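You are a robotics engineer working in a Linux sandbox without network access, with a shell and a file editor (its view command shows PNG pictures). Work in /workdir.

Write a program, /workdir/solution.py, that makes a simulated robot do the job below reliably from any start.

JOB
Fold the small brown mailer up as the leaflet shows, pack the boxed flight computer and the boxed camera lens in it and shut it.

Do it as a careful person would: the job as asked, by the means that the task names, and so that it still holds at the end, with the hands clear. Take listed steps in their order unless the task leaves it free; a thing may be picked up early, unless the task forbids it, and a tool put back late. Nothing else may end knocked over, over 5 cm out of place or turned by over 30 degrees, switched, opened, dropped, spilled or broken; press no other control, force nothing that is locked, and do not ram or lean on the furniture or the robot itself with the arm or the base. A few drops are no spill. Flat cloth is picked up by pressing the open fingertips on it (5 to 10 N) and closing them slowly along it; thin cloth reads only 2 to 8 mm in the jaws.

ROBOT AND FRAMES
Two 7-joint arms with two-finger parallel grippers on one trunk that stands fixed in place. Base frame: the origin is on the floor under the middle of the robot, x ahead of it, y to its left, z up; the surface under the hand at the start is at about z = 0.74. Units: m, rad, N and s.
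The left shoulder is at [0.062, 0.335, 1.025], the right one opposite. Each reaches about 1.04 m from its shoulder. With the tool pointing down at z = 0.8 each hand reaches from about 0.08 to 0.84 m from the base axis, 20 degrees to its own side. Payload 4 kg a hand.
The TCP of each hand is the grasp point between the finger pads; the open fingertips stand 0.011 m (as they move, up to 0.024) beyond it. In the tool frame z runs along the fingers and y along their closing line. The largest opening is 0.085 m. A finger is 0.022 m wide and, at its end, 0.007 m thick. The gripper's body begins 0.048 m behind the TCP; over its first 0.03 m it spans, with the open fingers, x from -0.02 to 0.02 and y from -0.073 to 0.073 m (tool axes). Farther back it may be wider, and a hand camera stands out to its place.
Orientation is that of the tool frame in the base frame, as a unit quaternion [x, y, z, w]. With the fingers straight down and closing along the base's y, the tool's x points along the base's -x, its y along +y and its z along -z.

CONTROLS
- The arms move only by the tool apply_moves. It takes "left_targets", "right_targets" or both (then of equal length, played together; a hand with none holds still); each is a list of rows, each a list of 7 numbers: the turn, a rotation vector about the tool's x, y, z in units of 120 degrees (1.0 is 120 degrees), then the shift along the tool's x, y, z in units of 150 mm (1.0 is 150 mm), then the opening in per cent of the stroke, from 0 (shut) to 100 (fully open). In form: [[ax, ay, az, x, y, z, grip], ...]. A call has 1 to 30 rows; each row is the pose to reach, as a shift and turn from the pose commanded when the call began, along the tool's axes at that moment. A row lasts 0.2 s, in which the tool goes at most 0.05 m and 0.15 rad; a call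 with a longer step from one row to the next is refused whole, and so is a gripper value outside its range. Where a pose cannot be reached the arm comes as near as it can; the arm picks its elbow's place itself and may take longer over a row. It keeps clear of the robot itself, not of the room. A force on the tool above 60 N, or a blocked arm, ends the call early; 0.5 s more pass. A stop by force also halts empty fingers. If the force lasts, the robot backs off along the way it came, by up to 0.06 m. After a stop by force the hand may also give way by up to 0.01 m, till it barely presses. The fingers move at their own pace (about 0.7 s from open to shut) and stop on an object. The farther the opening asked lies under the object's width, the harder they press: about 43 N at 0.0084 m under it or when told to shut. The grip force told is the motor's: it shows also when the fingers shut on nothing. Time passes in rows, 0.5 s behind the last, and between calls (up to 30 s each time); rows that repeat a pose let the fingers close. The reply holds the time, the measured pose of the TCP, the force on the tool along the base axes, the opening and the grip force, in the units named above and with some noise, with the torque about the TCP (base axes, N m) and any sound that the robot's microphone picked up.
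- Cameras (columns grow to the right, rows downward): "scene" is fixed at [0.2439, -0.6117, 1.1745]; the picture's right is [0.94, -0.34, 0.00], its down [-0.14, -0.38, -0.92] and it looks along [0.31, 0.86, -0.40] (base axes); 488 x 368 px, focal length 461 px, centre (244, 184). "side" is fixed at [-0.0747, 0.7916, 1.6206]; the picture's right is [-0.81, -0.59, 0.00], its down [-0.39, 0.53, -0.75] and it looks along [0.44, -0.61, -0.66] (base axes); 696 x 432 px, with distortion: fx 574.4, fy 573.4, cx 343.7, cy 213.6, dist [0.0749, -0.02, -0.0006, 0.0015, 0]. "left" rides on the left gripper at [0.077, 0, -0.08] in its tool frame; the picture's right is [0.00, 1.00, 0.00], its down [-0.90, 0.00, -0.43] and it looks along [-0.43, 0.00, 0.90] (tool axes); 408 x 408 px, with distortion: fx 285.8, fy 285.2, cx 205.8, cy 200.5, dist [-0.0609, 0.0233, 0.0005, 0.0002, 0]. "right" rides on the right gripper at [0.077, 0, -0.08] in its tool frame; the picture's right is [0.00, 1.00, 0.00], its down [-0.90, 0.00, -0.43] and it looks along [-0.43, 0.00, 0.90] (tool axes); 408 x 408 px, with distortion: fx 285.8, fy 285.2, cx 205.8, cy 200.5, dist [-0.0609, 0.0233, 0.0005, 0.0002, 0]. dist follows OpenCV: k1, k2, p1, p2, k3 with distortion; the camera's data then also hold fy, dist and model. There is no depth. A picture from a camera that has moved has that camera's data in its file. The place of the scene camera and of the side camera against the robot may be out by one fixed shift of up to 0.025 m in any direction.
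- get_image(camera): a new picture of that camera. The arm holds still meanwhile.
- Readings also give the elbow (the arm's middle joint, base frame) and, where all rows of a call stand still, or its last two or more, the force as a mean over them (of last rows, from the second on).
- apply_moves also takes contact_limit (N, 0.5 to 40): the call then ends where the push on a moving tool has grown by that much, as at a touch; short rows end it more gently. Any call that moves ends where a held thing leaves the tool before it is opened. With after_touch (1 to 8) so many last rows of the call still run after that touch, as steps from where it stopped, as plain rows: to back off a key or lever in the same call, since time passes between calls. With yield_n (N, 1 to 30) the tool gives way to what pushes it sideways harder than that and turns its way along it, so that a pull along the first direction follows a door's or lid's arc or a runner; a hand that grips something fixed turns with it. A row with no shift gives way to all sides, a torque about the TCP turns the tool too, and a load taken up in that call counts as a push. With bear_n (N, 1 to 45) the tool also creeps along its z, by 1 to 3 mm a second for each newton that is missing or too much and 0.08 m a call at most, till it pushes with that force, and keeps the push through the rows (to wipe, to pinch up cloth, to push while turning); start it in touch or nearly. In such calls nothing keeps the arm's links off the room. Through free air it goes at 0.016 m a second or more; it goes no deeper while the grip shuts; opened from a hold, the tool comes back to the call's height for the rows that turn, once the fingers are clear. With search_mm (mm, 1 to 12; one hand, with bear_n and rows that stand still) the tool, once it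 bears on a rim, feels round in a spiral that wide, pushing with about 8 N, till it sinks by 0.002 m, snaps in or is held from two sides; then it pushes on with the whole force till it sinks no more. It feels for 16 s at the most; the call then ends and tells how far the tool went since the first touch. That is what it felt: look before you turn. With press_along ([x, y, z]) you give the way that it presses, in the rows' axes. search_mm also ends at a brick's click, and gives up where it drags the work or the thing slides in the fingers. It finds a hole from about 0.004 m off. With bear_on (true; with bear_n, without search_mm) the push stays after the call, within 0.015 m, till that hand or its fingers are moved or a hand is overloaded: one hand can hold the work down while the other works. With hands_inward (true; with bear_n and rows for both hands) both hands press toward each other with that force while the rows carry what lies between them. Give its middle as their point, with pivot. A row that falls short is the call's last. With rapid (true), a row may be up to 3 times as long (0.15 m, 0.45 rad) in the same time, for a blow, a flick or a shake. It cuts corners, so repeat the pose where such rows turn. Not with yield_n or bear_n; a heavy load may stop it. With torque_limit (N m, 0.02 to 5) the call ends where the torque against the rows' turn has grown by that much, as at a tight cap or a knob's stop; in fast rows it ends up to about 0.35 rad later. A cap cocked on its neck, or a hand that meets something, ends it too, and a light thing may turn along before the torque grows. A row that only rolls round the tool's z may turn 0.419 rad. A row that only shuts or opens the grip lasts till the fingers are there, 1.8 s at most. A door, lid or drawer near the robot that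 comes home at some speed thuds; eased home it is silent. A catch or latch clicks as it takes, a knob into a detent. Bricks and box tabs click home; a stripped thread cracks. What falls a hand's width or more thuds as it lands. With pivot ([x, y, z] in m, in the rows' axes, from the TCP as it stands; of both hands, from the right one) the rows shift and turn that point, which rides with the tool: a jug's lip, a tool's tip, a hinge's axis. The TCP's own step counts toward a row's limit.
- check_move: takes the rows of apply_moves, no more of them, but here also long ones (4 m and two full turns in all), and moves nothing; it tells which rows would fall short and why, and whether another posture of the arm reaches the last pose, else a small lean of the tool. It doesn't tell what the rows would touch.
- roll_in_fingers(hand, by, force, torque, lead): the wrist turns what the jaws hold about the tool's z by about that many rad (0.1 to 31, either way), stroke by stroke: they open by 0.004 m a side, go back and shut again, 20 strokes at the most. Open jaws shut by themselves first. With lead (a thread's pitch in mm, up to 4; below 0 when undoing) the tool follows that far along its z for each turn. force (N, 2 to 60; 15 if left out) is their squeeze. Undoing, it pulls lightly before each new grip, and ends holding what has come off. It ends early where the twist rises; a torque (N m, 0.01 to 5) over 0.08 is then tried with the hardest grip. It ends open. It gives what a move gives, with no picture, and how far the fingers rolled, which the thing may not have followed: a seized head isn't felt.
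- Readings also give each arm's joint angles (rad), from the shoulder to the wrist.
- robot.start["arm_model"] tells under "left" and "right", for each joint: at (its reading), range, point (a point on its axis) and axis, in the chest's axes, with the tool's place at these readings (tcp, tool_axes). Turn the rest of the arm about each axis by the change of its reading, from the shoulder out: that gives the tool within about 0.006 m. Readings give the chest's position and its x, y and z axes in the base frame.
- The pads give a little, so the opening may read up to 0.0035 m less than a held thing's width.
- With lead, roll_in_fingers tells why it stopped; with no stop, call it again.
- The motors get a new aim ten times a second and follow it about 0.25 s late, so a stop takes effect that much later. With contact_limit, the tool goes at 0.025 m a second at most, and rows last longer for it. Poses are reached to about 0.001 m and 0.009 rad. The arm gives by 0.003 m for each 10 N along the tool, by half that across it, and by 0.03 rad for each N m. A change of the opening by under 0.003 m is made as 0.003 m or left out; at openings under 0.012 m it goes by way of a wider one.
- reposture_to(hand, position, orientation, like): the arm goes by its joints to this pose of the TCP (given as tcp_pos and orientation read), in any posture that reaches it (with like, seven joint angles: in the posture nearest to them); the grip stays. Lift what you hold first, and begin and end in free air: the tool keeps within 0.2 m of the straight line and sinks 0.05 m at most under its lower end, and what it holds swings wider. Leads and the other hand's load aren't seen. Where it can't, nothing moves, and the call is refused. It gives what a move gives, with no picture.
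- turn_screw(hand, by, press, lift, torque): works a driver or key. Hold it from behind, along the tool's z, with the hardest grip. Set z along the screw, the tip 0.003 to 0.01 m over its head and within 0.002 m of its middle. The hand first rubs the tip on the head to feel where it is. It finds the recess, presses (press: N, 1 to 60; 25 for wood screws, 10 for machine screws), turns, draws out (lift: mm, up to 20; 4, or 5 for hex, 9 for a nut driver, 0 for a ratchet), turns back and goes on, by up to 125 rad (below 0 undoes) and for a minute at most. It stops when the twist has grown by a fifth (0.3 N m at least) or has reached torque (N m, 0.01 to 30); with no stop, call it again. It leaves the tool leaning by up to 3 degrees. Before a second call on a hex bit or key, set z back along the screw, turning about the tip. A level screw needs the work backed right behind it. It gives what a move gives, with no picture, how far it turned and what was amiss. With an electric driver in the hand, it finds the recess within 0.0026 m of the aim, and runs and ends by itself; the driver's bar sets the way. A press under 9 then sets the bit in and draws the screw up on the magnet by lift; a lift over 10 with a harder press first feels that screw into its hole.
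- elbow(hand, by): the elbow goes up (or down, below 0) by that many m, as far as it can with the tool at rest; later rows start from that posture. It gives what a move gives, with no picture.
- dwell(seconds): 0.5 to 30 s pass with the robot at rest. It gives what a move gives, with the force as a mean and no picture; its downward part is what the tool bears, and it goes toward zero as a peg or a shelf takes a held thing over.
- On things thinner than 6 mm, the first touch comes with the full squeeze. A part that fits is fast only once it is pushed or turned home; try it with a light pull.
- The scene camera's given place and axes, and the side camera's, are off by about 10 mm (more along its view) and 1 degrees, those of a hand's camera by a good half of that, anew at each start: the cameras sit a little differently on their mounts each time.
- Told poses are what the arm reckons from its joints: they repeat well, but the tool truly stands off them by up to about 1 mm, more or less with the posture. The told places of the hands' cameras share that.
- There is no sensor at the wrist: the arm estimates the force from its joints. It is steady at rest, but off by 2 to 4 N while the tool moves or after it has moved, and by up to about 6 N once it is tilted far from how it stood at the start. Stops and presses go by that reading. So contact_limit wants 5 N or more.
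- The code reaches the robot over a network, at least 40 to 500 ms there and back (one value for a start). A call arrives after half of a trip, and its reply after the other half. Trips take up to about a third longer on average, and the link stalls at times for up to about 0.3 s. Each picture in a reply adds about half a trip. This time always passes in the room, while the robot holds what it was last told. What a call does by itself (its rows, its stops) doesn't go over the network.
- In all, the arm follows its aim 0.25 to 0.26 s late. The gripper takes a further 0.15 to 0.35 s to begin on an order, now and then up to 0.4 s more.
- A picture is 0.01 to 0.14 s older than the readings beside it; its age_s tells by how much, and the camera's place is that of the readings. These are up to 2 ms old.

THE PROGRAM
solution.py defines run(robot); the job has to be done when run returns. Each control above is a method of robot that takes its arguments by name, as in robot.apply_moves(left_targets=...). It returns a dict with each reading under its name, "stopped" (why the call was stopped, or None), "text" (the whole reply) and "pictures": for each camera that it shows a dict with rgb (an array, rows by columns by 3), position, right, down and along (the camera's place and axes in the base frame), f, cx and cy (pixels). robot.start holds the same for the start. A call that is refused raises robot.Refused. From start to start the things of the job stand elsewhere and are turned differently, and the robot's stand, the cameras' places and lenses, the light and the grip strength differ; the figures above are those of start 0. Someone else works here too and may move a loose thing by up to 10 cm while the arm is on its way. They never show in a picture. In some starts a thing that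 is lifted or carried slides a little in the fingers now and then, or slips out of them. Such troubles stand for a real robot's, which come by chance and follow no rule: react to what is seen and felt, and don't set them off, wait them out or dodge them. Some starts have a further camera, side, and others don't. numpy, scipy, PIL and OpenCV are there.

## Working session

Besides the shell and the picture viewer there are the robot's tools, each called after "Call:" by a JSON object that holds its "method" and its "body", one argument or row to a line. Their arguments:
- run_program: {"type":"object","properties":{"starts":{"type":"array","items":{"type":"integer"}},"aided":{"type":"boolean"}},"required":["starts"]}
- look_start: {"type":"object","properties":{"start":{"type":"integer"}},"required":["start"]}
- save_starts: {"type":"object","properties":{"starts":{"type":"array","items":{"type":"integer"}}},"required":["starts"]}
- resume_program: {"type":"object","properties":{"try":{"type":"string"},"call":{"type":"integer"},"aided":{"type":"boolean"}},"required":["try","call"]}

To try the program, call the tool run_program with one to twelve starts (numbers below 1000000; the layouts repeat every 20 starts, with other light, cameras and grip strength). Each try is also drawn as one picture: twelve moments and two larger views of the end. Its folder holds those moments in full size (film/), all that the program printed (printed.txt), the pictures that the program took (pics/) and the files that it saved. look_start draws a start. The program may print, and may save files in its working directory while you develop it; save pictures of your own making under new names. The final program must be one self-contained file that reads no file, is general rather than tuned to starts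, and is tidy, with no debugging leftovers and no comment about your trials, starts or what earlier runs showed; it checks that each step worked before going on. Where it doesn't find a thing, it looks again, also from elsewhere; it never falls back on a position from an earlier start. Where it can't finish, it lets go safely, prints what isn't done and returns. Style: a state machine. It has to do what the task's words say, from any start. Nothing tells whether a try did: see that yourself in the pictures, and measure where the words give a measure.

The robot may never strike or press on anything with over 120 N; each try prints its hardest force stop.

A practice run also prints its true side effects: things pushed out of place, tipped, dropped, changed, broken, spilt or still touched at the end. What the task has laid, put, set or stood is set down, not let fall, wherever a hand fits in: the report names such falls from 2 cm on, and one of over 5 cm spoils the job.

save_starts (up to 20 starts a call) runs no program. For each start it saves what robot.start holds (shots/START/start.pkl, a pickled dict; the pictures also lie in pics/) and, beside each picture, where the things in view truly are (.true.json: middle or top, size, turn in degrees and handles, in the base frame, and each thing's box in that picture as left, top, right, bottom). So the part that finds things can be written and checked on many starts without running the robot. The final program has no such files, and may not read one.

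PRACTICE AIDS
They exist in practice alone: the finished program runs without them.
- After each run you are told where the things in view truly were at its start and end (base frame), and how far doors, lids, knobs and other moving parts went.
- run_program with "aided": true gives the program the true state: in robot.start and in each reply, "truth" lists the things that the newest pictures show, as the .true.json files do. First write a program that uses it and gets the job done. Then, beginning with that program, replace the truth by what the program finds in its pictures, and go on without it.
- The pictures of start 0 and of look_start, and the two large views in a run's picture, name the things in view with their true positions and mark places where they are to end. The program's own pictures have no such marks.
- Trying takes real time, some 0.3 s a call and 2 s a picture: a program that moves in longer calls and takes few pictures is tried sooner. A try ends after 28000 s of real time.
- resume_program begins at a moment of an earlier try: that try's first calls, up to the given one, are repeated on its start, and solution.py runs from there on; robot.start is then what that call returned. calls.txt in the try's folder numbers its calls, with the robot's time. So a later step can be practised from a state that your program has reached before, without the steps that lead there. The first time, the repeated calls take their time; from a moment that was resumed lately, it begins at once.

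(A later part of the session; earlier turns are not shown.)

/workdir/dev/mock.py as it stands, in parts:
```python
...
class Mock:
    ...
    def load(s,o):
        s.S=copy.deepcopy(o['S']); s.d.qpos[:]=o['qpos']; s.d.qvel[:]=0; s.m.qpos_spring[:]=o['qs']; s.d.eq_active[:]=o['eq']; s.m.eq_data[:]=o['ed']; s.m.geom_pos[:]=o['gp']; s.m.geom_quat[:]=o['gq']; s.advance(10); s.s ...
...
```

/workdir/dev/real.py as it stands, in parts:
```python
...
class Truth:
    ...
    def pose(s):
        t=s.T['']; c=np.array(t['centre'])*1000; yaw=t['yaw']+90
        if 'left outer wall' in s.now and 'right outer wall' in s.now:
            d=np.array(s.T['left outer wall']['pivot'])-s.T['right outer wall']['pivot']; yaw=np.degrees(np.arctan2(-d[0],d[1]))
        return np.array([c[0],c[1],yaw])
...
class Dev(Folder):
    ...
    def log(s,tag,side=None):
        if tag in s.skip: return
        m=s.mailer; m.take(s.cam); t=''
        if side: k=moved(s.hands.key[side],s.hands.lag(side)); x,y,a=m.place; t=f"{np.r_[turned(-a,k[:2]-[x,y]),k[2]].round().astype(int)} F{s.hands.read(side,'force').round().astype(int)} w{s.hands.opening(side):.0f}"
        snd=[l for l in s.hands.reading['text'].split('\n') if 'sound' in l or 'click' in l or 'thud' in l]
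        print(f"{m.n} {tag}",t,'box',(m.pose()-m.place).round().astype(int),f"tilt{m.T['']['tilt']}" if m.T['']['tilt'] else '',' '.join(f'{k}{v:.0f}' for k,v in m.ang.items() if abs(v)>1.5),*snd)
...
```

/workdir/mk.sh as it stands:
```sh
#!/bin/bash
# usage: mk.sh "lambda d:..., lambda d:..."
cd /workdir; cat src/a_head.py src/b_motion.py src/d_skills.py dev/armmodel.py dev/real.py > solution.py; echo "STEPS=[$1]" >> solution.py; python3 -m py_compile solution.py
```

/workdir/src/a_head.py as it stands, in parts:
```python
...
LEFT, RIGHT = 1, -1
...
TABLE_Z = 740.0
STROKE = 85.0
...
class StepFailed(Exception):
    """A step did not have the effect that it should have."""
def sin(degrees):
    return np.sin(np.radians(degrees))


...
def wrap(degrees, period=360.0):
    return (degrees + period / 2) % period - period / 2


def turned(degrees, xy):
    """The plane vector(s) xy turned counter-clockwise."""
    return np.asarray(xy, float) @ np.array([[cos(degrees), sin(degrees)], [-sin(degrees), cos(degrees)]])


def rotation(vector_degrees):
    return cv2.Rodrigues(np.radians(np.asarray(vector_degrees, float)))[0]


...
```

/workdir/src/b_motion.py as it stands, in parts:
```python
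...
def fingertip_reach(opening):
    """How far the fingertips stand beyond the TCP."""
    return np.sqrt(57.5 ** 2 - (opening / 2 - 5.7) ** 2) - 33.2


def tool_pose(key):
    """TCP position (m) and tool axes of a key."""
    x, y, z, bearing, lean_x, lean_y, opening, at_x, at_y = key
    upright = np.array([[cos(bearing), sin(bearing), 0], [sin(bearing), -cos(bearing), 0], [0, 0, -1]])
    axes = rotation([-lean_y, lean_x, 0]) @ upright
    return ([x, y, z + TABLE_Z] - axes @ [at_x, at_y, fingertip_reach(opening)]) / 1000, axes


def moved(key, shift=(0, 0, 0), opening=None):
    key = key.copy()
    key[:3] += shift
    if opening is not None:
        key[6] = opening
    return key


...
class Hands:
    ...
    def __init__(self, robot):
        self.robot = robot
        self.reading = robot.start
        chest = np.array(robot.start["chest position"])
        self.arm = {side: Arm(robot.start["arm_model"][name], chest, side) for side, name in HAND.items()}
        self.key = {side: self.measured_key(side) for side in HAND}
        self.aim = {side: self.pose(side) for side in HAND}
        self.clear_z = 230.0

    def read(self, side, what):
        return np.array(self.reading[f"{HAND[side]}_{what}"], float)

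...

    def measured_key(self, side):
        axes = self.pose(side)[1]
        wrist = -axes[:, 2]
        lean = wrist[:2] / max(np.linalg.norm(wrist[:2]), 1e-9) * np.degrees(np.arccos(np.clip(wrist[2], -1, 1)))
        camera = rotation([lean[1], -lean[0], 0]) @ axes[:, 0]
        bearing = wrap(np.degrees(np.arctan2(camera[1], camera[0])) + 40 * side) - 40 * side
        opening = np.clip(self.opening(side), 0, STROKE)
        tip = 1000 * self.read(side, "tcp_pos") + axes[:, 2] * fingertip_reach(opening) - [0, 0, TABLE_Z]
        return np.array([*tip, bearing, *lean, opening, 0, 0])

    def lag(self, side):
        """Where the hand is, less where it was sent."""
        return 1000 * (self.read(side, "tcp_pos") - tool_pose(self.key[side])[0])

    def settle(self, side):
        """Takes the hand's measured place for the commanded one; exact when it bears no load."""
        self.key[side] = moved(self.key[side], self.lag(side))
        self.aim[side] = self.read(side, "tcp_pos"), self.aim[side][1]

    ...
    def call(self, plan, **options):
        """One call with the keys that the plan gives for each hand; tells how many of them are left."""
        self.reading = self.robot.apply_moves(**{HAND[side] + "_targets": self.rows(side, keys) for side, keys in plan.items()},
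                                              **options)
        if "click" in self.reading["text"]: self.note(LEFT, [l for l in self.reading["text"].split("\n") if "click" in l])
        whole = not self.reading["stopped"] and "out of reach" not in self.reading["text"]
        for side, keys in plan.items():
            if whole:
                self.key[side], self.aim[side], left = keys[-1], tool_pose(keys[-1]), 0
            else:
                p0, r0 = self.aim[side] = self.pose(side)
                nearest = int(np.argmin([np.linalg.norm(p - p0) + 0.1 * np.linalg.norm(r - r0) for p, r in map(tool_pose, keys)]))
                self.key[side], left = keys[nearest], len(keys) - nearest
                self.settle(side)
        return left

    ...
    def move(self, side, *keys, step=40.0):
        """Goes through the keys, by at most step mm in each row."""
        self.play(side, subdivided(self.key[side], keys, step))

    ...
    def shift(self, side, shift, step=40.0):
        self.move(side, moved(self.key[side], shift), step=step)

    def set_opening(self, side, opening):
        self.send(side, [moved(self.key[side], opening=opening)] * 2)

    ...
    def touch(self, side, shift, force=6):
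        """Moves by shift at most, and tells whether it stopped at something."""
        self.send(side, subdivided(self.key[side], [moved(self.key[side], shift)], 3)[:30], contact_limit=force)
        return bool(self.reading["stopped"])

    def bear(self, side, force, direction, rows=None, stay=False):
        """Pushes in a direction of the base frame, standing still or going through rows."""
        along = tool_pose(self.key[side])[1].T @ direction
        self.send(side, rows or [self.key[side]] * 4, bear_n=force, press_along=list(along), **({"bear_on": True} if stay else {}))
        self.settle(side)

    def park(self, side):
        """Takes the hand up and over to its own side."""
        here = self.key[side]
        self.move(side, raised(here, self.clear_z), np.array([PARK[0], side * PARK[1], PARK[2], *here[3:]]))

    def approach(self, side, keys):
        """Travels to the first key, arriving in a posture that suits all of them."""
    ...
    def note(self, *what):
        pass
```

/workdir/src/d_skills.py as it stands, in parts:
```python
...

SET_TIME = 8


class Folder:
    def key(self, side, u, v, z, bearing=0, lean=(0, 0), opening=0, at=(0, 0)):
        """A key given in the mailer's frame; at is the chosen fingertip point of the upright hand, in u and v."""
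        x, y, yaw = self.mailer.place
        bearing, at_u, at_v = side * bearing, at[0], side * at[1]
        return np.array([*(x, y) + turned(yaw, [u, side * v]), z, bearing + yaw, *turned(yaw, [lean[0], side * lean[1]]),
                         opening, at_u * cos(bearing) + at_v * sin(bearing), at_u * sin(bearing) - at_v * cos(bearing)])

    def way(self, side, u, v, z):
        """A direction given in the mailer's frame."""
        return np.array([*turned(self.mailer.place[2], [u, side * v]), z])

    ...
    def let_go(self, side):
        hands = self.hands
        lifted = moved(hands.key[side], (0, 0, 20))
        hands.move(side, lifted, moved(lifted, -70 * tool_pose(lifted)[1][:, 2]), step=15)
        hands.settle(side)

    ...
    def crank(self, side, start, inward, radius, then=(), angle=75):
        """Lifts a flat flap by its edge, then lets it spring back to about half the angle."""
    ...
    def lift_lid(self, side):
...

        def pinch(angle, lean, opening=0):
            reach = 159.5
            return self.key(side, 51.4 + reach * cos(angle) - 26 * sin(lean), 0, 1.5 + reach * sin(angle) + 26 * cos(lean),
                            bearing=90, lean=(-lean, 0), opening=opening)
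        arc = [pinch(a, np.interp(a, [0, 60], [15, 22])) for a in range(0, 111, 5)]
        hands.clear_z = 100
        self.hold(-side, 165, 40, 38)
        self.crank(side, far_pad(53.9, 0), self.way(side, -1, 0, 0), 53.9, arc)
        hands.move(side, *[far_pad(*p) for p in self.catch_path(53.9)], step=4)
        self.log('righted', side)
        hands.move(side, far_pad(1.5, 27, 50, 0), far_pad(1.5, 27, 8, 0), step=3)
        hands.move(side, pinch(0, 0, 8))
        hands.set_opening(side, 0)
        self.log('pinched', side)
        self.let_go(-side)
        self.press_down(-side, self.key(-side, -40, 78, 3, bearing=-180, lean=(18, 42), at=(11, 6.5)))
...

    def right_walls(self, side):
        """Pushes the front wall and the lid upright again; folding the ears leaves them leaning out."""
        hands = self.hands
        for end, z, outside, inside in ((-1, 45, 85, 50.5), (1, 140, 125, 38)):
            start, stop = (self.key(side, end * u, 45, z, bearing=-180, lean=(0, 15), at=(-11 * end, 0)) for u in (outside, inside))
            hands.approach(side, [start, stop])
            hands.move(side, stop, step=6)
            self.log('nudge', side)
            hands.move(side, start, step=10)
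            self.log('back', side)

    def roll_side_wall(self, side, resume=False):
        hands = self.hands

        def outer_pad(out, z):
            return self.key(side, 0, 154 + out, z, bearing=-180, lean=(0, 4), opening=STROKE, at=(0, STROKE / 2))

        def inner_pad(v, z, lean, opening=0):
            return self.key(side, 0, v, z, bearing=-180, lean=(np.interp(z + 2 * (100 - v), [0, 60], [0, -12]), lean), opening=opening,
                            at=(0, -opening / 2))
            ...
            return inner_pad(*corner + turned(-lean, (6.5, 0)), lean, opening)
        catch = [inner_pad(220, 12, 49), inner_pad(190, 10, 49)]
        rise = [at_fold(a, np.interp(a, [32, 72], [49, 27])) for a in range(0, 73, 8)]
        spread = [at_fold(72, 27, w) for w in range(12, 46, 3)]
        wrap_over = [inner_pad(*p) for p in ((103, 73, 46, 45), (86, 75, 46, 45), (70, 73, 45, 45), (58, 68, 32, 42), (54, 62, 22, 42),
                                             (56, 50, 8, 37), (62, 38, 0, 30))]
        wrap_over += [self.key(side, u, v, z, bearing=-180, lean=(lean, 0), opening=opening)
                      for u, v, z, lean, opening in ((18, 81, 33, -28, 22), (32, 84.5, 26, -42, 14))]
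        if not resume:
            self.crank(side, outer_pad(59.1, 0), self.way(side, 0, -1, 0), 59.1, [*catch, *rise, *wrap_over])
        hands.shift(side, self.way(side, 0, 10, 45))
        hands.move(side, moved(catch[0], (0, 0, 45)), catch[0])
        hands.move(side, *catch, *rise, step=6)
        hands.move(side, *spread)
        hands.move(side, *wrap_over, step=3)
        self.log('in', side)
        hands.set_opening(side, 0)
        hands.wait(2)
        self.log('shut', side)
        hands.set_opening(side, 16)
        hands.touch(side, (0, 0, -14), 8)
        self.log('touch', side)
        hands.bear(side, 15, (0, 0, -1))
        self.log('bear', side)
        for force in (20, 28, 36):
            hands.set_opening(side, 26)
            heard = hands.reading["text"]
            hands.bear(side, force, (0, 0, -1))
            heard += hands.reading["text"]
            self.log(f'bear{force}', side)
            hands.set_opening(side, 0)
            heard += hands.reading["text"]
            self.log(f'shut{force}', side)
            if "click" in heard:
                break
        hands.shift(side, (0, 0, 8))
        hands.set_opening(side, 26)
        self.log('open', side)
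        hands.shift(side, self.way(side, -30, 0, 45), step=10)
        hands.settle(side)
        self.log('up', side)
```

```bash
cd /workdir; ls runs/028_start6; grep -h "^STEPS" runs/02[6-9]_start6/*.py runs/03*_start6/*.py 2>/dev/null; cat runs/028_start6/printed.txt | tail -30; sed -n 80,200p dev/mock.py
```

```text
calls.txt
film
film.png
pics
printed.txt
solution.py
STEPS=[lambda d:d.roll_side_wall(LEFT)]
STEPS=[exp_fw]
STEPS=[lambda d:d.fold_front_wall(RIGHT),lambda d:d.fold_back_wall(RIGHT),lambda d:d.hold_floor(RIGHT),lambda d:d.fold_ear(LEFT,1),lambda d:d.fold_ear(LEFT,-1),lambda d:d.right_walls(LEFT),lambda d:d.roll_side_wall(LEFT)]
STEPS=[exp]
STEPS=[lambda d:d.roll_side_wall(LEFT,True)]
STEPS=[lambda d:d.roll_side_wall(LEFT,True)]
STEPS=[exp]
STEPS=[lambda d:d.roll_side_wall(LEFT),exp]
STEPS=[exp]
STEPS=[lambda d:d.roll_side_wall(LEFT,True)]
STEPS=[lambda d:d.roll_side_wall(LEFT,True)]
5 back [-91 -28  66] F[ 0 -1  1] w0 box [1 0 0]  bw43 fw93 lfe-34 rfe-34
7 rise [ 60  41 147] F[ 0 -2  1] w0 box [0 0 0]  bw86 fw92 l4 lfe-34 tf31
8 rise [-40  41 115] F[ 2 -2  2] w0 box [0 0 0]  bw127 fw92 l6 lfe-34 rfe-34 tf31
9 rise [14 41 32] F[ 4 -6 22] w0 box [0 0 0]  bw144 fw92 lbe-14 lfe-34 rbe-14 tf31
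10 over [11 42 27] F[ 3 -5 15] w0 box [0 0 0]  bw150 fw91 l-2 lbe-35 lfe-34 rbe-35 tf31
11 back [154  41 143] F[0 0 1] w0 box [ 0 -1  0]  bw90 fw91 lbe-17 lfe-34 tf31
   right approach 0.28 2.38
   left approach 0.23 1.28
14 ear [26 60 12] F[ 0 -2  0] w0 box [2 1 0]  bw84 fw91 lbe150 lfe-34 rbe-16 rfe-34
15 back [ 36 133  20] F[ 0 -1  1] w0 box [2 1 0]  bw84 fw91 lbe89 lfe-34 rbe-16 rfe-34
17 ear [-25  60  12] F[ 2 -1 -1] w0 box [0 1 0]  bw84 fw86 lbe89 lfe152 rbe-16 rfe-34
18 back [-35 134  20] F[0 0 1] w0 box [0 1 0]  bw84 fw86 lbe89 lfe90 rbe-16 rfe-34
   left approach 0.45 1.07
20 nudge [-51  45  45] F[-3  1  0] w0 box [1 0 0]  bw84 fw93 lbe89 lfe90 rbe-16 rfe-33
21 back [-85  45  45] F[ 0 -1  1] w0 box [1 0 0]  bw84 fw93 lbe89 lfe90 rbe-16 rfe-33
22 nudge [ 39  45 140] F[2 0 1] w0 box [1 0 0]  bw93 fw93 l6 lbe89 lfe90 rbe-16 rfe-33 tf31
23 back [125  45 140] F[ 0 -1  0] w0 box [1 1 0]  bw90 fw93 lbe89 lfe90 rbe-16 rfe-33 tf31
   left approach 0.91 1.55
25 released [  0 210  37] F[1 0 0] w85 box [ 1 -1  0]  bw90 fw93 lbe89 lfe90 liw40 rbe-16 rfe-33
26 caught [  1 170   9] F[ 1  0 -1] w0 box [ 1 -1  0]  bw90 fw93 lbe89 lfe90 liw50 low2 lwt3 rbe-16 rfe-33
27 rise [  0 156  38] F[ 1 -1 -2] w0 box [ 1 -1  0]  bw90 fw93 lbe89 lfe90 liw59 low19 lwt6 rbe-16 rfe-33
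28 rise [  0 126  65] F[1 1 1] w0 box [1 0 0]  bw90 fw93 lbe89 lfe90 liw64 low48 lwt7 rbe-16 rfe-33
29 rise [ 1 85 74] F[ 0 -1  5] w0 box [1 0 0]  bw90 fw93 lbe89 lfe90 liw72 low82 lwt9 rbe-16 rfe-33
30 in [ 0 53 69] F[ 0 -2  6] w44 box [1 0 0]  bw90 fw93 lbe89 lfe90 liw84 low89 lwt11 rbe-16 rfe-33
31 in [ 2 58 55] F[0 5 8] w42 box [1 0 0]  bw90 fw92 lbe90 lfe90 liw97 low90 lwt24 rbe-16 rfe-33
32 in [ 3 66 44] F[ 2  8 13] w35 box [1 0 0]  bw90 fw91 lbe90 lfe91 liw86 low90 lwt65 rbe-16 rfe-33
33 in [ 1 66 37] F[ 1 -3 11] w33 box [1 0 0]  bw90 fw91 lbe89 lfe89 liw79 low88 lwt72 rbe-16 rfe-33
34 in [ 1 72 36] F[ 1 -8 14] w33 box [1 0 0]  bw90 fw91 lbe89 lfe89 liw78 low88 lwt73 rbe-16 rfe-33
36 end  box [0 0 0]  bw90 fw91 lbe89 lfe89 liw78 low88 lwt73 rbe-16 rfe-33
[480.    4.    1.6] clock 518.0
        m.qpos_spring[a:a+11]=[*p,*q,w/2000,zt,w/2000,zt]
        if abs(wa-s.S.get('shape'+h,-9))>0.3:
            s.S['shape'+h]=wa
            for k,sg in(('p',1),('n',-1)):
                for n,(A,B) in zip(('knuckle','coupler','driver'),linkage(np.clip(wa,0,85))):
                    g=m.geom(f'{h}.{n}{k}'); c=(A+B)/2000; g.pos[:]=[0,sg*c[0],c[1]]; t=np.arctan2(-sg*(B-A)[0],(B-A)[1]); g.quat[:]=[np.cos(t/2),np.sin(t/2),0,0]
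    def width(s,h): a=s.m.joint(h+'0').qposadr[0]; return (s.d.qpos[a+7]+s.d.qpos[a+9])*1000
    def pose(s,h): b=s.d.body(h); return b.xpos.copy(),b.xmat.reshape(3,3).copy()
    def force(s,h): a=s.m.joint(h+'0').dofadr[0]; return s.d.qfrc_constraint[a:a+3].copy()
    def advance(s,n=10):
        m,d,S=s.m,s.d,s.S
        for i in range(n//10):
            th=np.degrees(d.qpos[s.hq]); r=S['rest']
            fast=np.sign(th)*np.maximum(0.5*abs(th)-3,0); slow=np.sign(th)*np.maximum(0.6*abs(th)-5,0)
            more=(abs(th-r)>16)&((slow-r)*(th-r)>0); r=np.where(more,r+(slow-r)*0.01/3,r); r=np.where((abs(th-r)>16)&((fast-r)*(th-r)>0),fast,r)
            S['rest']=r; S['peak']=np.maximum(S['peak'],th); m.qpos_spring[s.hq]=np.radians(r); e=np.maximum(abs(th-r),0.1); m.jnt_stiffness[s.hj]=s.My*(0.8*np.tanh(e/14)+e/200)/np.radians(e)
            m.dof_frictionloss[m.jnt_dofadr[s.hj]]=s.My*np.clip(0.1+abs(r)*0.008,0,0.4)
            mujoco.mj_step(m,d,10)
        for k,(n,sg) in enumerate((('l',1),('r',-1))):
            if not d.eq_active[k]:
                b,B=d.body(n+'iw'),d.body('base'); p=B.xmat.reshape(3,3).T@(b.xpos+b.xmat.reshape(3,3)@[0,sg*0.058,0]-B.xpos)
                if np.linalg.norm(p-[0,sg*0.0814,0.0012])<0.003: m.eq_data[k,3:6]=[0,sg*0.0814,0.0012]; d.eq_active[k]=1; s.sound='click'
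    def contacts(s):
        f=np.zeros(6); out={}
        for i in range(s.d.ncon):
            c=s.d.contact[i]; mujoco.mj_contactForce(s.m,s.d,i,f); k=tuple(sorted(s.m.geom(g).name.split('#')[0] for g in c.geom))
            if f[0]>0.02 and not('table' in k and '.' not in k[0]+k[1]): out[k]=out.get(k,0)+f[0]
        return out
    def reply(s,stopped=None):
        o=dict(stopped=stopped,text=getattr(s,'sound',''),clock=s.d.time,pictures={}); s.sound=''
        for h in('left','right'):
            p,R=s.pose(h); o.update({h+'_tcp_pos':list(p),h+'_orientation':list(Rot.from_matrix(R).as_quat()),h+'_force':s.force(h),h+'_moment':np.zeros(3),h+'_grip_width':s.width(h)/1000,h+'_grasp_force':0,h+'_joint angles':[0]*7})
        return o
    def angles(s): return dict(zip(HINGES,np.degrees(s.d.qpos[s.hq])))
    def body(s,n='base'):
        b=s.d.body(n); return b.xpos.copy(),b.xmat.reshape(3,3).copy()
    def apply_moves(s,left_targets=None,right_targets=None,contact_limit=None,bear_n=None,bear_on=False,press_along=None,**kw):
        S=s.S; T={h:np.array(t,float) for h,t in(('left',left_targets),('right',right_targets)) if t is not None}
        c0={h:S['cmd'][h] for h in T}; W={}; off={h:np.zeros(3) for h in T}; f0={h:s.force(h) for h in T}; stop=None
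        for h,t in T.items():
            p0,R0=c0[h]; S['bear'].pop(h,None); assert 1<=len(t)<=30
            W[h]=[c0[h]]+[(p0+R0@r[3:6]*0.15,R0@Rot.from_rotvec(r[:3]*np.radians(120)).as_matrix()) for r in t]
            for a,b in zip(W[h],W[h][1:]):
                if np.linalg.norm(a[0]-b[0])>0.0501 or Rot.from_matrix(a[1].T@b[1]).magnitude()>0.151: raise Refused('step too long')
        n=len(next(iter(T.values())))
        for i in range(n+2):
            j=min(i,n-1); K=20
            if contact_limit: K=max(20,int(max(np.linalg.norm(W[h][j+1][0]-W[h][j][0]) for h in T)/0.00025))if i<n else 20
            rv={h:Rot.from_matrix(W[h][j][1].T@W[h][j+1][1]).as_rotvec() for h in T}
            for k in range(1,K+1):
                for h in T:
                    x=k/K if i<n else 1; a,b=W[h][j],W[h][j+1]
                    if bear_n:
                        dr=c0[h][1]@(press_along if press_along is not None else [0,0,1]); dr/=np.linalg.norm(dr)
                        off[h]+=dr*np.clip((bear_n+s.force(h)@dr)*0.002,-0.02,0.02)*0.01
                    S['cmd'][h]=(a[0]+(b[0]-a[0])*x+off[h],a[1]@Rot.from_rotvec(rv[h]*x).as_matrix()); S['wc'][h]=T[h][j][6]*0.85
                    S['w'][h]=max(S['w'][h]+np.clip(S['wc'][h]-S['w'][h],-1.2,1.2),s.width(h)-6); s.aim(h,*S['cmd'][h])
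                s.advance(10)
                if contact_limit and any(np.linalg.norm(s.force(h)-f0[h])>contact_limit for h in T): stop='touch'
                if any(np.linalg.norm(s.force(h))>60 for h in T): stop='force'
                if stop: break
            for k,f in s.contacts().items(): s.touch[k]=max(s.touch.get(k,0),f)
            s.frames.append((s.d.qpos.copy(),s.m.geom_pos.copy(),s.m.geom_quat.copy()))
            if stop:
                for h in T: S['cmd'][h]=(s.pose(h)[0],S['cmd'][h][1]); s.aim(h,*S['cmd'][h])
                s.advance(200); break
        return s.reply(stop)
    def reposture_to(s,hand,position,orientation,like=None):
        s.put(hand,np.array(position),Rot.from_quat(orientation).as_matrix()); s.advance(50); return s.reply()
    def dwell(s,seconds): s.advance(int(seconds*1000)); return s.reply()
    def get_image(s,camera): return dict(pictures={camera:None})
    def save(s): return dict(S=copy.deepcopy(s.S),qpos=s.d.qpos.copy(),qs=s.m.qpos_spring.copy(),eq=s.d.eq_active.copy(),ed=s.m.eq_data.copy(),gp=s.m.geom_pos.copy(),gq=s.m.geom_quat.copy())
    def load(s,o):
        s.S=copy.deepcopy(o['S']); s.d.qpos[:]=o['qpos']; s.d.qvel[:]=0; s.m.qpos_spring[:]=o['qs']; s.d.eq_active[:]=o['eq']; s.m.eq_data[:]=o['ed']; s.m.geom_pos[:]=o['gp']; s.m.geom_quat[:]=o['gq']; s.advance(10); s.start=s.reply()
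    def draw(s,frame,at,az,el,span=0.3,N=330):
        m=copy.copy(s.m); d=mujoco.MjData(m); d.qpos[:],m.geom_pos[:],m.geom_quat[:]=frame; mujoco.mj_kinematics(m,d)
        az,el=np.radians([az,el]); f=-np.array([np.cos(el)*np.cos(az),np.cos(el)*np.sin(az),np.sin(el)]); r=np.cross(f,[0,0,1]); r/=np.linalg.norm(r); dn=np.cross(f,r)
        im=np.full((N,N,3),245,'u1'); zb=np.full((N,N),9.); ids=np.zeros((N,N),int); X,Y=np.meshgrid(np.arange(N),np.arange(N)); k=0
        from scipy.spatial import ConvexHull
        for g in range(1,m.ngeom):
            t=m.geom_type[g]; z=m.geom_size[g]
            if t==7: a=m.mesh_vertadr[m.geom_dataid[g]]; V=m.mesh_vert[a:a+m.mesh_vertnum[m.geom_dataid[g]]].astype(float)
            elif t==6: V=np.array([[x,y,w] for x in(-1,1) for y in(-1,1) for w in(-1,1)])*z
            else: V=np.array([[z[0]*np.cos(a),z[0]*np.sin(a),w*(z[1]+z[0])] for a in np.arange(8)*np.pi/4 for w in(-1,1)])
            V=V@d.geom_xmat[g].reshape(3,3).T+d.geom_xpos[g]-at; Q=np.c_[V@r,V@dn,V@f]*N/span+[N/2,N/2,0]; H=ConvexHull(Q)
            for tri,eq in zip(H.simplices,H.equations):
                if eq[2]>-1e-3: continue
                mk=np.zeros((N,N),'u1'); cv2.fillConvexPoly(mk,np.round(Q[tri,:2]*16).astype('i4'),1,shift=4); i=np.nonzero(mk)
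                Z=np.clip(-(eq[0]*X[i]+eq[1]*Y[i]+eq[3])/eq[2],Q[tri,2].min(),Q[tri,2].max())*span/N; ok=Z<zb[i]; i=(i[0][ok],i[1][ok]); zb[i]=Z[ok]; ids[i]=g
                im[i]=m.geom_rgba[g,2::-1]*255*(0.55+0.45*abs(eq[:3]@[0.3,0.5,0.81]))
        im[1:,1:][(ids[1:,1:]!=ids[:-1,1:])|(ids[1:,1:]!=ids[1:,:-1])]=30
        return im
    def sheet(s,views,n=6,rng=None,at=(0,0,50),span=0.3,path='/tmp/a.png',idx=None):
        a,b=rng or (0,len(s.frames)-1); idx=idx or np.linspace(a,b,n).astype(int); c=np.array([*s.frames[0][0][:2],0.74])+np.array(at)/1000; rows=[]
        for az,el in views:
            ims=[s.draw(s.frames[i],c,az,el,span,min(400,1800//len(idx))) for i in idx]
            for im,i in zip(ims,idx): cv2.putText(im,str(i),(3,14),0,0.5,(0,0,200),1)
            rows.append(np.hstack(ims))
        cv2.imwrite(path,np.vstack(rows))
```

```bash
cd /workdir; python3 - <<'E'
s=open('src/b_motion.py').read()
s=s.replace('''        if "click" in self.reading["text"]: self.note(LEFT, [l for l in self.reading["text"].split("\\n") if "click" in l])
''','''        self.clicks += "click" in self.reading["text"]
''')
s=s.replace("        self.clear_z = 230.0\n","        self.clear_z = 230.0\n        self.clicks = 0\n")
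open('src/b_motion.py','w').write(s)
s=open('src/d_skills.py').read()
s=s[:s.index("    def right_walls")]+s[s.index("    def roll_side_wall"):]
s=s[:s.index("        self.log('shut', side)\n")]
s=s.replace("def roll_side_wall(self, side, resume=False)","def roll_side_wall(self, side)").replace("        if not resume:\n            self.crank(","        self.crank(")
s+='''        self.log('shut', side)
        self.seat_side_wall(side)

    def seat_side_wall(self, side):
        """Leans on the rolled wall with the palm and squeezes it until its tab clicks home; the hand stays on it."""
        hands, clicks = self.hands, self.hands.clicks
        hands.set_opening(side, 16)
        hands.touch(side, (0, 0, -14), 8)
        hands.bear(side, 15, (0, 0, -1))
        for force in (20, 28, 32, 36, 40):
            hands.set_opening(side, 26)
            hands.bear(side, force, (0, 0, -1))
            self.log(f'bear{force}', side)
            hands.set_opening(side, 0)
            self.log(f'shut{force}', side)
            if hands.clicks > clicks:
                hands.bear(side, 25, (0, 0, -1), stay=True)
                return
        raise StepFailed("the side wall did not click home")

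    def leave_side_wall(self, side):
        hands = self.hands
        hands.set_opening(side, 26)
        hands.shift(side, (0, 0, 12))
        hands.settle(side)
        hands.shift(side, self.way(side, -50, 0, 65), step=15)
        hands.settle(side)
        self.log('up', side)

    def pick(self, side, thing):
        hands = self.hands
        x, y, yaw = thing.place
        bearing = wrap(yaw + 140 * side, 180) - 140 * side

        def grasp(z, opening):
            return np.array([x, y, z, bearing, *turned(bearing, (PACK_LEAN[0], 0)), opening, 0, 0])
        wide = min(thing.width + 30, STROKE)
        hands.approach(side, [grasp(50, wide), grasp(8, wide)])
        hands.move(side, grasp(8, thing.width + 12), step=10)
        hands.set_opening(side, thing.width - 6)
        hands.key[side][6] = thing.width - 6
        self.log('grip', side)

    def pack(self, side, thing):
        hands = self.hands
        self.pick(side, thing)
        opening = hands.key[side][6]
        flat = self.key(side, 4, -8 - thing.width / 2, 8, bearing=-180, lean=(-PACK_LEAN[0], 0), opening=opening)
        tilt = rotation(self.way(side, -side * PACK_LEAN[1], 0, 0))
        axis = tilt @ tool_pose(flat)[1]
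        down = key_of(side, flat[:3] + (0, 0, 3 + thing.width / 2 * sin(PACK_LEAN[1])), axis, opening)
        over = moved(down, -95 * axis[:, 2])
        hands.shift(side, (0, 0, over[2] - 8), step=20)
        self.log('lifted', side)
        here = hands.key[side]
        hands.move(side, np.array([*here[:3], *over[3:]]), over, moved(down, -12 * axis[:, 2]), step=20)
        self.log('over', side)
        hands.touch(side, 16 * axis[:, 2], 5)
        self.log('down', side)
        hands.set_opening(side, thing.width + 7)
        self.log('open', side)
        hands.move(side, moved(over, opening=thing.width + 7), step=20)
        self.log('out', side)
        hands.park(side)
'''
s=s.replace("SET_TIME = 8\n","SET_TIME = 8\nPACK_LEAN = (15, 16)\n")
open('src/d_skills.py','w').write(s)
s=open('src/b_motion.py').read()
old=s[s.index("    def measured_key"):s.index("    def lag(")]
s=s.replace(old,'''    def measured_key(self, side):
        position, axes = self.pose(side)
        opening = np.clip(self.opening(side), 0, STROKE)
        return key_of(side, 1000 * position + axes[:, 2] * fingertip_reach(opening) - [0, 0, TABLE_Z], axes, opening)

''')
s=s.replace('''def moved(key,''','''def key_of(side, tip, axes, opening):
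    """The key of a hand whose fingertips are centred on tip."""
    wrist = -axes[:, 2]
    lean = wrist[:2] / max(np.linalg.norm(wrist[:2]), 1e-9) * np.degrees(np.arccos(np.clip(wrist[2], -1, 1)))
    camera = rotation([lean[1], -lean[0], 0]) @ axes[:, 0]
    bearing = wrap(np.degrees(np.arctan2(camera[1], camera[0])) + 40 * side) - 40 * side
    return np.array([*tip, bearing, *lean, opening, 0, 0])


def moved(key,''')
open('src/b_motion.py','w').write(s)
s=open('dev/real.py').read()
s=s.replace("if 'sound' in l or 'click' in l or 'thud' in l","if 'heard' in l")
s+='''
class Thing:
    def __init__(s,d,name):
        t=d.mailer.T[name]; s.place=np.array([t['centre'][0]*1000,t['centre'][1]*1000,t['yaw']]); s.width=min(t['size'][:2])*1000; print(name,t)
def exp(d):
    d.hands.bear(LEFT,25,(0,0,-1),stay=True); d.let_go(RIGHT)
'''
open('dev/real.py','w').write(s)
E
python3 -c "
import json;t=json.load(open('shots/6/pics/000_scene.true.json'));print([x for x in (t if isinstance(t,list) else t['things']) if 'boxed' in x['name']])"
./mk.sh "exp,lambda d:d.fold_ear(RIGHT,1),lambda d:d.fold_ear(RIGHT,-1),lambda d:d.roll_side_wall(RIGHT)"
```

```text
[{'name': 'boxed flight computer', 'centre': [0.388, 0.304, 0.748], 'size': [0.072, 0.052, 0.017], 'yaw': -28.0, 'tilt': 0, 'foot_top_z': [0.74, 0.757], 'box': [159, 185, 197, 200]}, {'name': 'boxed camera lens', 'centre': [0.397, -0.291, 0.748], 'size': [0.056, 0.046, 0.017], 'yaw': 134.0, 'tilt': 0, 'foot_top_z': [0.74, 0.757], 'box': [256, 304, 317, 347]}]
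```

Call:
{"method": "resume_program", "body": {
  "try": "036_start6",
  "call": 188,
  "aided": true
}}

```text
start 6: the program ran to its end; ended at 647 s after 59 calls; force stops 0; side effects: returns box right side is still touched; returns box right roll is still touched; returns box right inner is still touched; returns box left side is still touched; returns box left roll is still touched; picture: runs/037_start6/film.png
truly, at the start (base frame, m): small brown mailer middle [0.428, 0.009, 0.741], turned -82.0 degrees; boxed flight computer middle [0.388, 0.304, 0.748], turned -28.0 degrees; small brown mailer inside top [0.432, 0.01, 0.743], turned -82.0 degrees; boxed camera lens middle [0.397, -0.291, 0.748], turned 134.0 degrees; small brown mailer right inner wall middle [0.453, -0.172, 0.741], turned to -0.0 degrees (shut 90.0, open 0.0); small brown mailer right wall top middle [0.448, -0.14, 0.741], turned to -0.0 degrees (shut 90.0, open 0.0); small brown mailer right back ear middle [0.521, -0.086, 0.741], turned to 0.0 degrees (shut 90.0, open 0.0); small brown mailer right outer wall middle [0.444, -0.108, 0.741], turned to -0.0 degrees (shut 90.0, open 0.0); small brown mailer right lid wing middle [0.6, -0.067, 0.741], turned to 0.0 degrees (shut 90.0, open 0.0); small brown mailer right front ear middle [0.364, -0.108, 0.741], turned to -0.0 degrees (shut 90.0, open 0.0); small brown mailer back wall middle [0.508, 0.02, 0.741], turned to -0.0 degrees (shut 90.0, open 0.0); small brown mailer left inner wall middle [0.404, 0.191, 0.741], turned to -0.0 degrees (shut 90.0, open 0.0); small brown mailer left wall top middle [0.408, 0.159, 0.741], turned to -0.0 degrees (shut 90.0, open 0.0); small brown mailer lid middle [0.587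, 0.031, 0.741], turned to -0.0 degrees (shut 90.0, open 0.0); small brown mailer left outer wall middle [0.412, 0.126, 0.741], turned to -0.0 degrees (shut 90.0, open 0.0); small brown mailer left back ear middle [0.493, 0.127, 0.741], turned to 0.0 degrees (shut 90.0, open 0.0)
truly, at the end (base frame, m): small brown mailer middle [0.483, 0.001, 0.741], turned -90.0 degrees; boxed flight computer middle [0.388, 0.304, 0.748], turned -28.0 degrees; boxed camera lens middle [0.397, -0.291, 0.748], turned 134.0 degrees; small brown mailer right inner wall middle [0.484, -0.081, 0.771], turned to 85.7 degrees (shut 90.0, open 0.0); small brown mailer right outer wall middle [0.484, -0.087, 0.771], turned to 89.7 degrees (shut 90.0, open 0.0); small brown mailer left inner wall middle [0.483, 0.083, 0.771], turned to 85.7 degrees (shut 90.0, open 0.0); small brown mailer left outer wall middle [0.483, 0.09, 0.771], turned to 89.6 degrees (shut 90.0, open 0.0); small brown mailer left back ear middle [0.512, 0.086, 0.77], turned to 89.4 degrees (shut 90.0, open 0.0); small brown mailer right back ear middle [0.513, -0.084, 0.77], turned to 89.5 degrees (shut 90.0, open 0.0); small brown mailer right wall top middle [0.484, -0.084, 0.8], turned to 94.7 degrees (shut 90.0, open 0.0); small brown mailer left wall top middle [0.483, 0.086, 0.8], turned to 94.7 degrees (shut 90.0, open 0.0); small brown mailer right front ear middle [0.455, -0.084, 0.77], turned to 89.5 degrees (shut 90.0, open 0.0); small brown mailer left front ear middle [0.454, 0.086, 0.77], turned to 89.4 degrees (shut 90.0, open 0.0); small brown mailer left lid wing middle [0.535, 0.1, 0.851], turned to 0.1 degrees (shut 90.0, open 0.0); small brown mailer right lid wing middle [0.536, -0.097, 0.851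], turned to 0.4 degrees (shut 90.0, open 0.0); small brown mailer back wall middle [0.535, 0.001, 0.771], turned to 89.3 degrees (shut 90.0, open 0.0)
truly, parts that move: small brown mailer right inner wall turns from 90 (shut) to 0 (open) degrees: -0 at the start, -0 to 128.4 on the way, 85.7 at the end; small brown mailer right wall top turns from 90 (shut) to 0 (open) degrees: -0 at the start, -0 to 94.8 on the way, 94.7 at the end; small brown mailer right back ear turns from 90 (shut) to 0 (open) degrees: 0 at the start, -16.4 to 148.5 on the way, 89.5 at the end; small brown mailer right outer wall turns from 90 (shut) to 0 (open) degrees: -0 at the start, -0.2 to 90.6 on the way, 89.7 at the end; small brown mailer right lid wing turns from 90 (shut) to 0 (open) degrees: 0 at the start, -0.9 to 0.5 on the way, 0.4 at the end; small brown mailer right front ear turns from 90 (shut) to 0 (open) degrees: -0 at the start, -33.4 to 160.5 on the way, 89.5 at the end; small brown mailer back wall turns from 90 (shut) to 0 (open) degrees: -0 at the start, -0 to 89.3 on the way, 89.3 at the end; small brown mailer left inner wall turns from 90 (shut) to 0 (open) degrees: -0 at the start, -0 to 125.5 on the way, 85.7 at the end
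3 ear [ 25 -62  10] F[ 0 -3  2] w0 box [ 0 -1  0]  bw89 lbe90 lfe90 liw86 low90 lwt94 rbe147 rfe-33
4 back [  35 -135   20] F[ 1 -2  0] w0 box [ 0 -1  0]  bw89 lbe90 lfe90 liw86 low90 lwt94 rbe87
6 ear [-27 -61  11] F[-1 -2  0] w0 box [-1 -1 -1]  bw89 fw89 lbe90 lfe90 liw86 low90 lwt94 rbe87 rfe158
7 back [ -36 -135   22] F[-1  0  0] w0 box [-1 -1 -1]  bw89 fw89 lbe90 lfe90 liw86 low90 lwt94 rbe87 rfe94
   right approach 1.43 1.28
9 released [  -1 -209   35] F[ 0 -1  3] w85 box [0 1 0]  bw89 fw90 lbe90 lfe90 liw86 low90 lwt94 rbe87 rfe94 riw37
   right left the tool 3 19
10 in [ 30 -81  27] F[-3  4  1] w15 box [3 0 2]  bw89 lbe89 lfe89 liw86 low90 lwt94 rbe90 rfe90 riw127 row90 rwt46
11 shut [ 30 -84  25] F[-3  1  2] w9 box [ 3 -1  2]  bw89 lbe89 lfe89 liw86 low90 lwt94 rbe90 rfe90 riw121 row90 rwt58
12 bear20 [ 31 -83  19] F[-4 -2 20] w26 box [ 2 -1  1]  bw89 lbe89 lfe89 liw86 low90 lwt94 rbe89 rfe89 riw103 row90 rwt72
13 shut20 [ 32 -84  19] F[-5  0 18] w10 box [ 2 -1  1]  bw89 lbe89 lfe89 liw86 low90 lwt94 rbe90 rfe90 riw109 row90 rwt71
14 bear28 [ 31 -83  17] F[-3 -2 27] w26 box [ 2 -1  1]  bw89 lbe89 lfe89 liw86 low90 lwt95 rbe90 rfe90 riw87 row90 rwt93
15 shut28 [ 32 -84  16] F[-2 -3 32] w10 box [ 2 -1  1]  bw89 lbe89 lfe89 liw86 low90 lwt95 rbe89 rfe89 riw86 row90 rwt95
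17 end  box [0 0 0]  bw89 lbe89 lfe89 liw86 low90 lwt95 rbe90 rfe90 riw86 row90 rwt95
[483.    1.    0.3] clock 645.6
```

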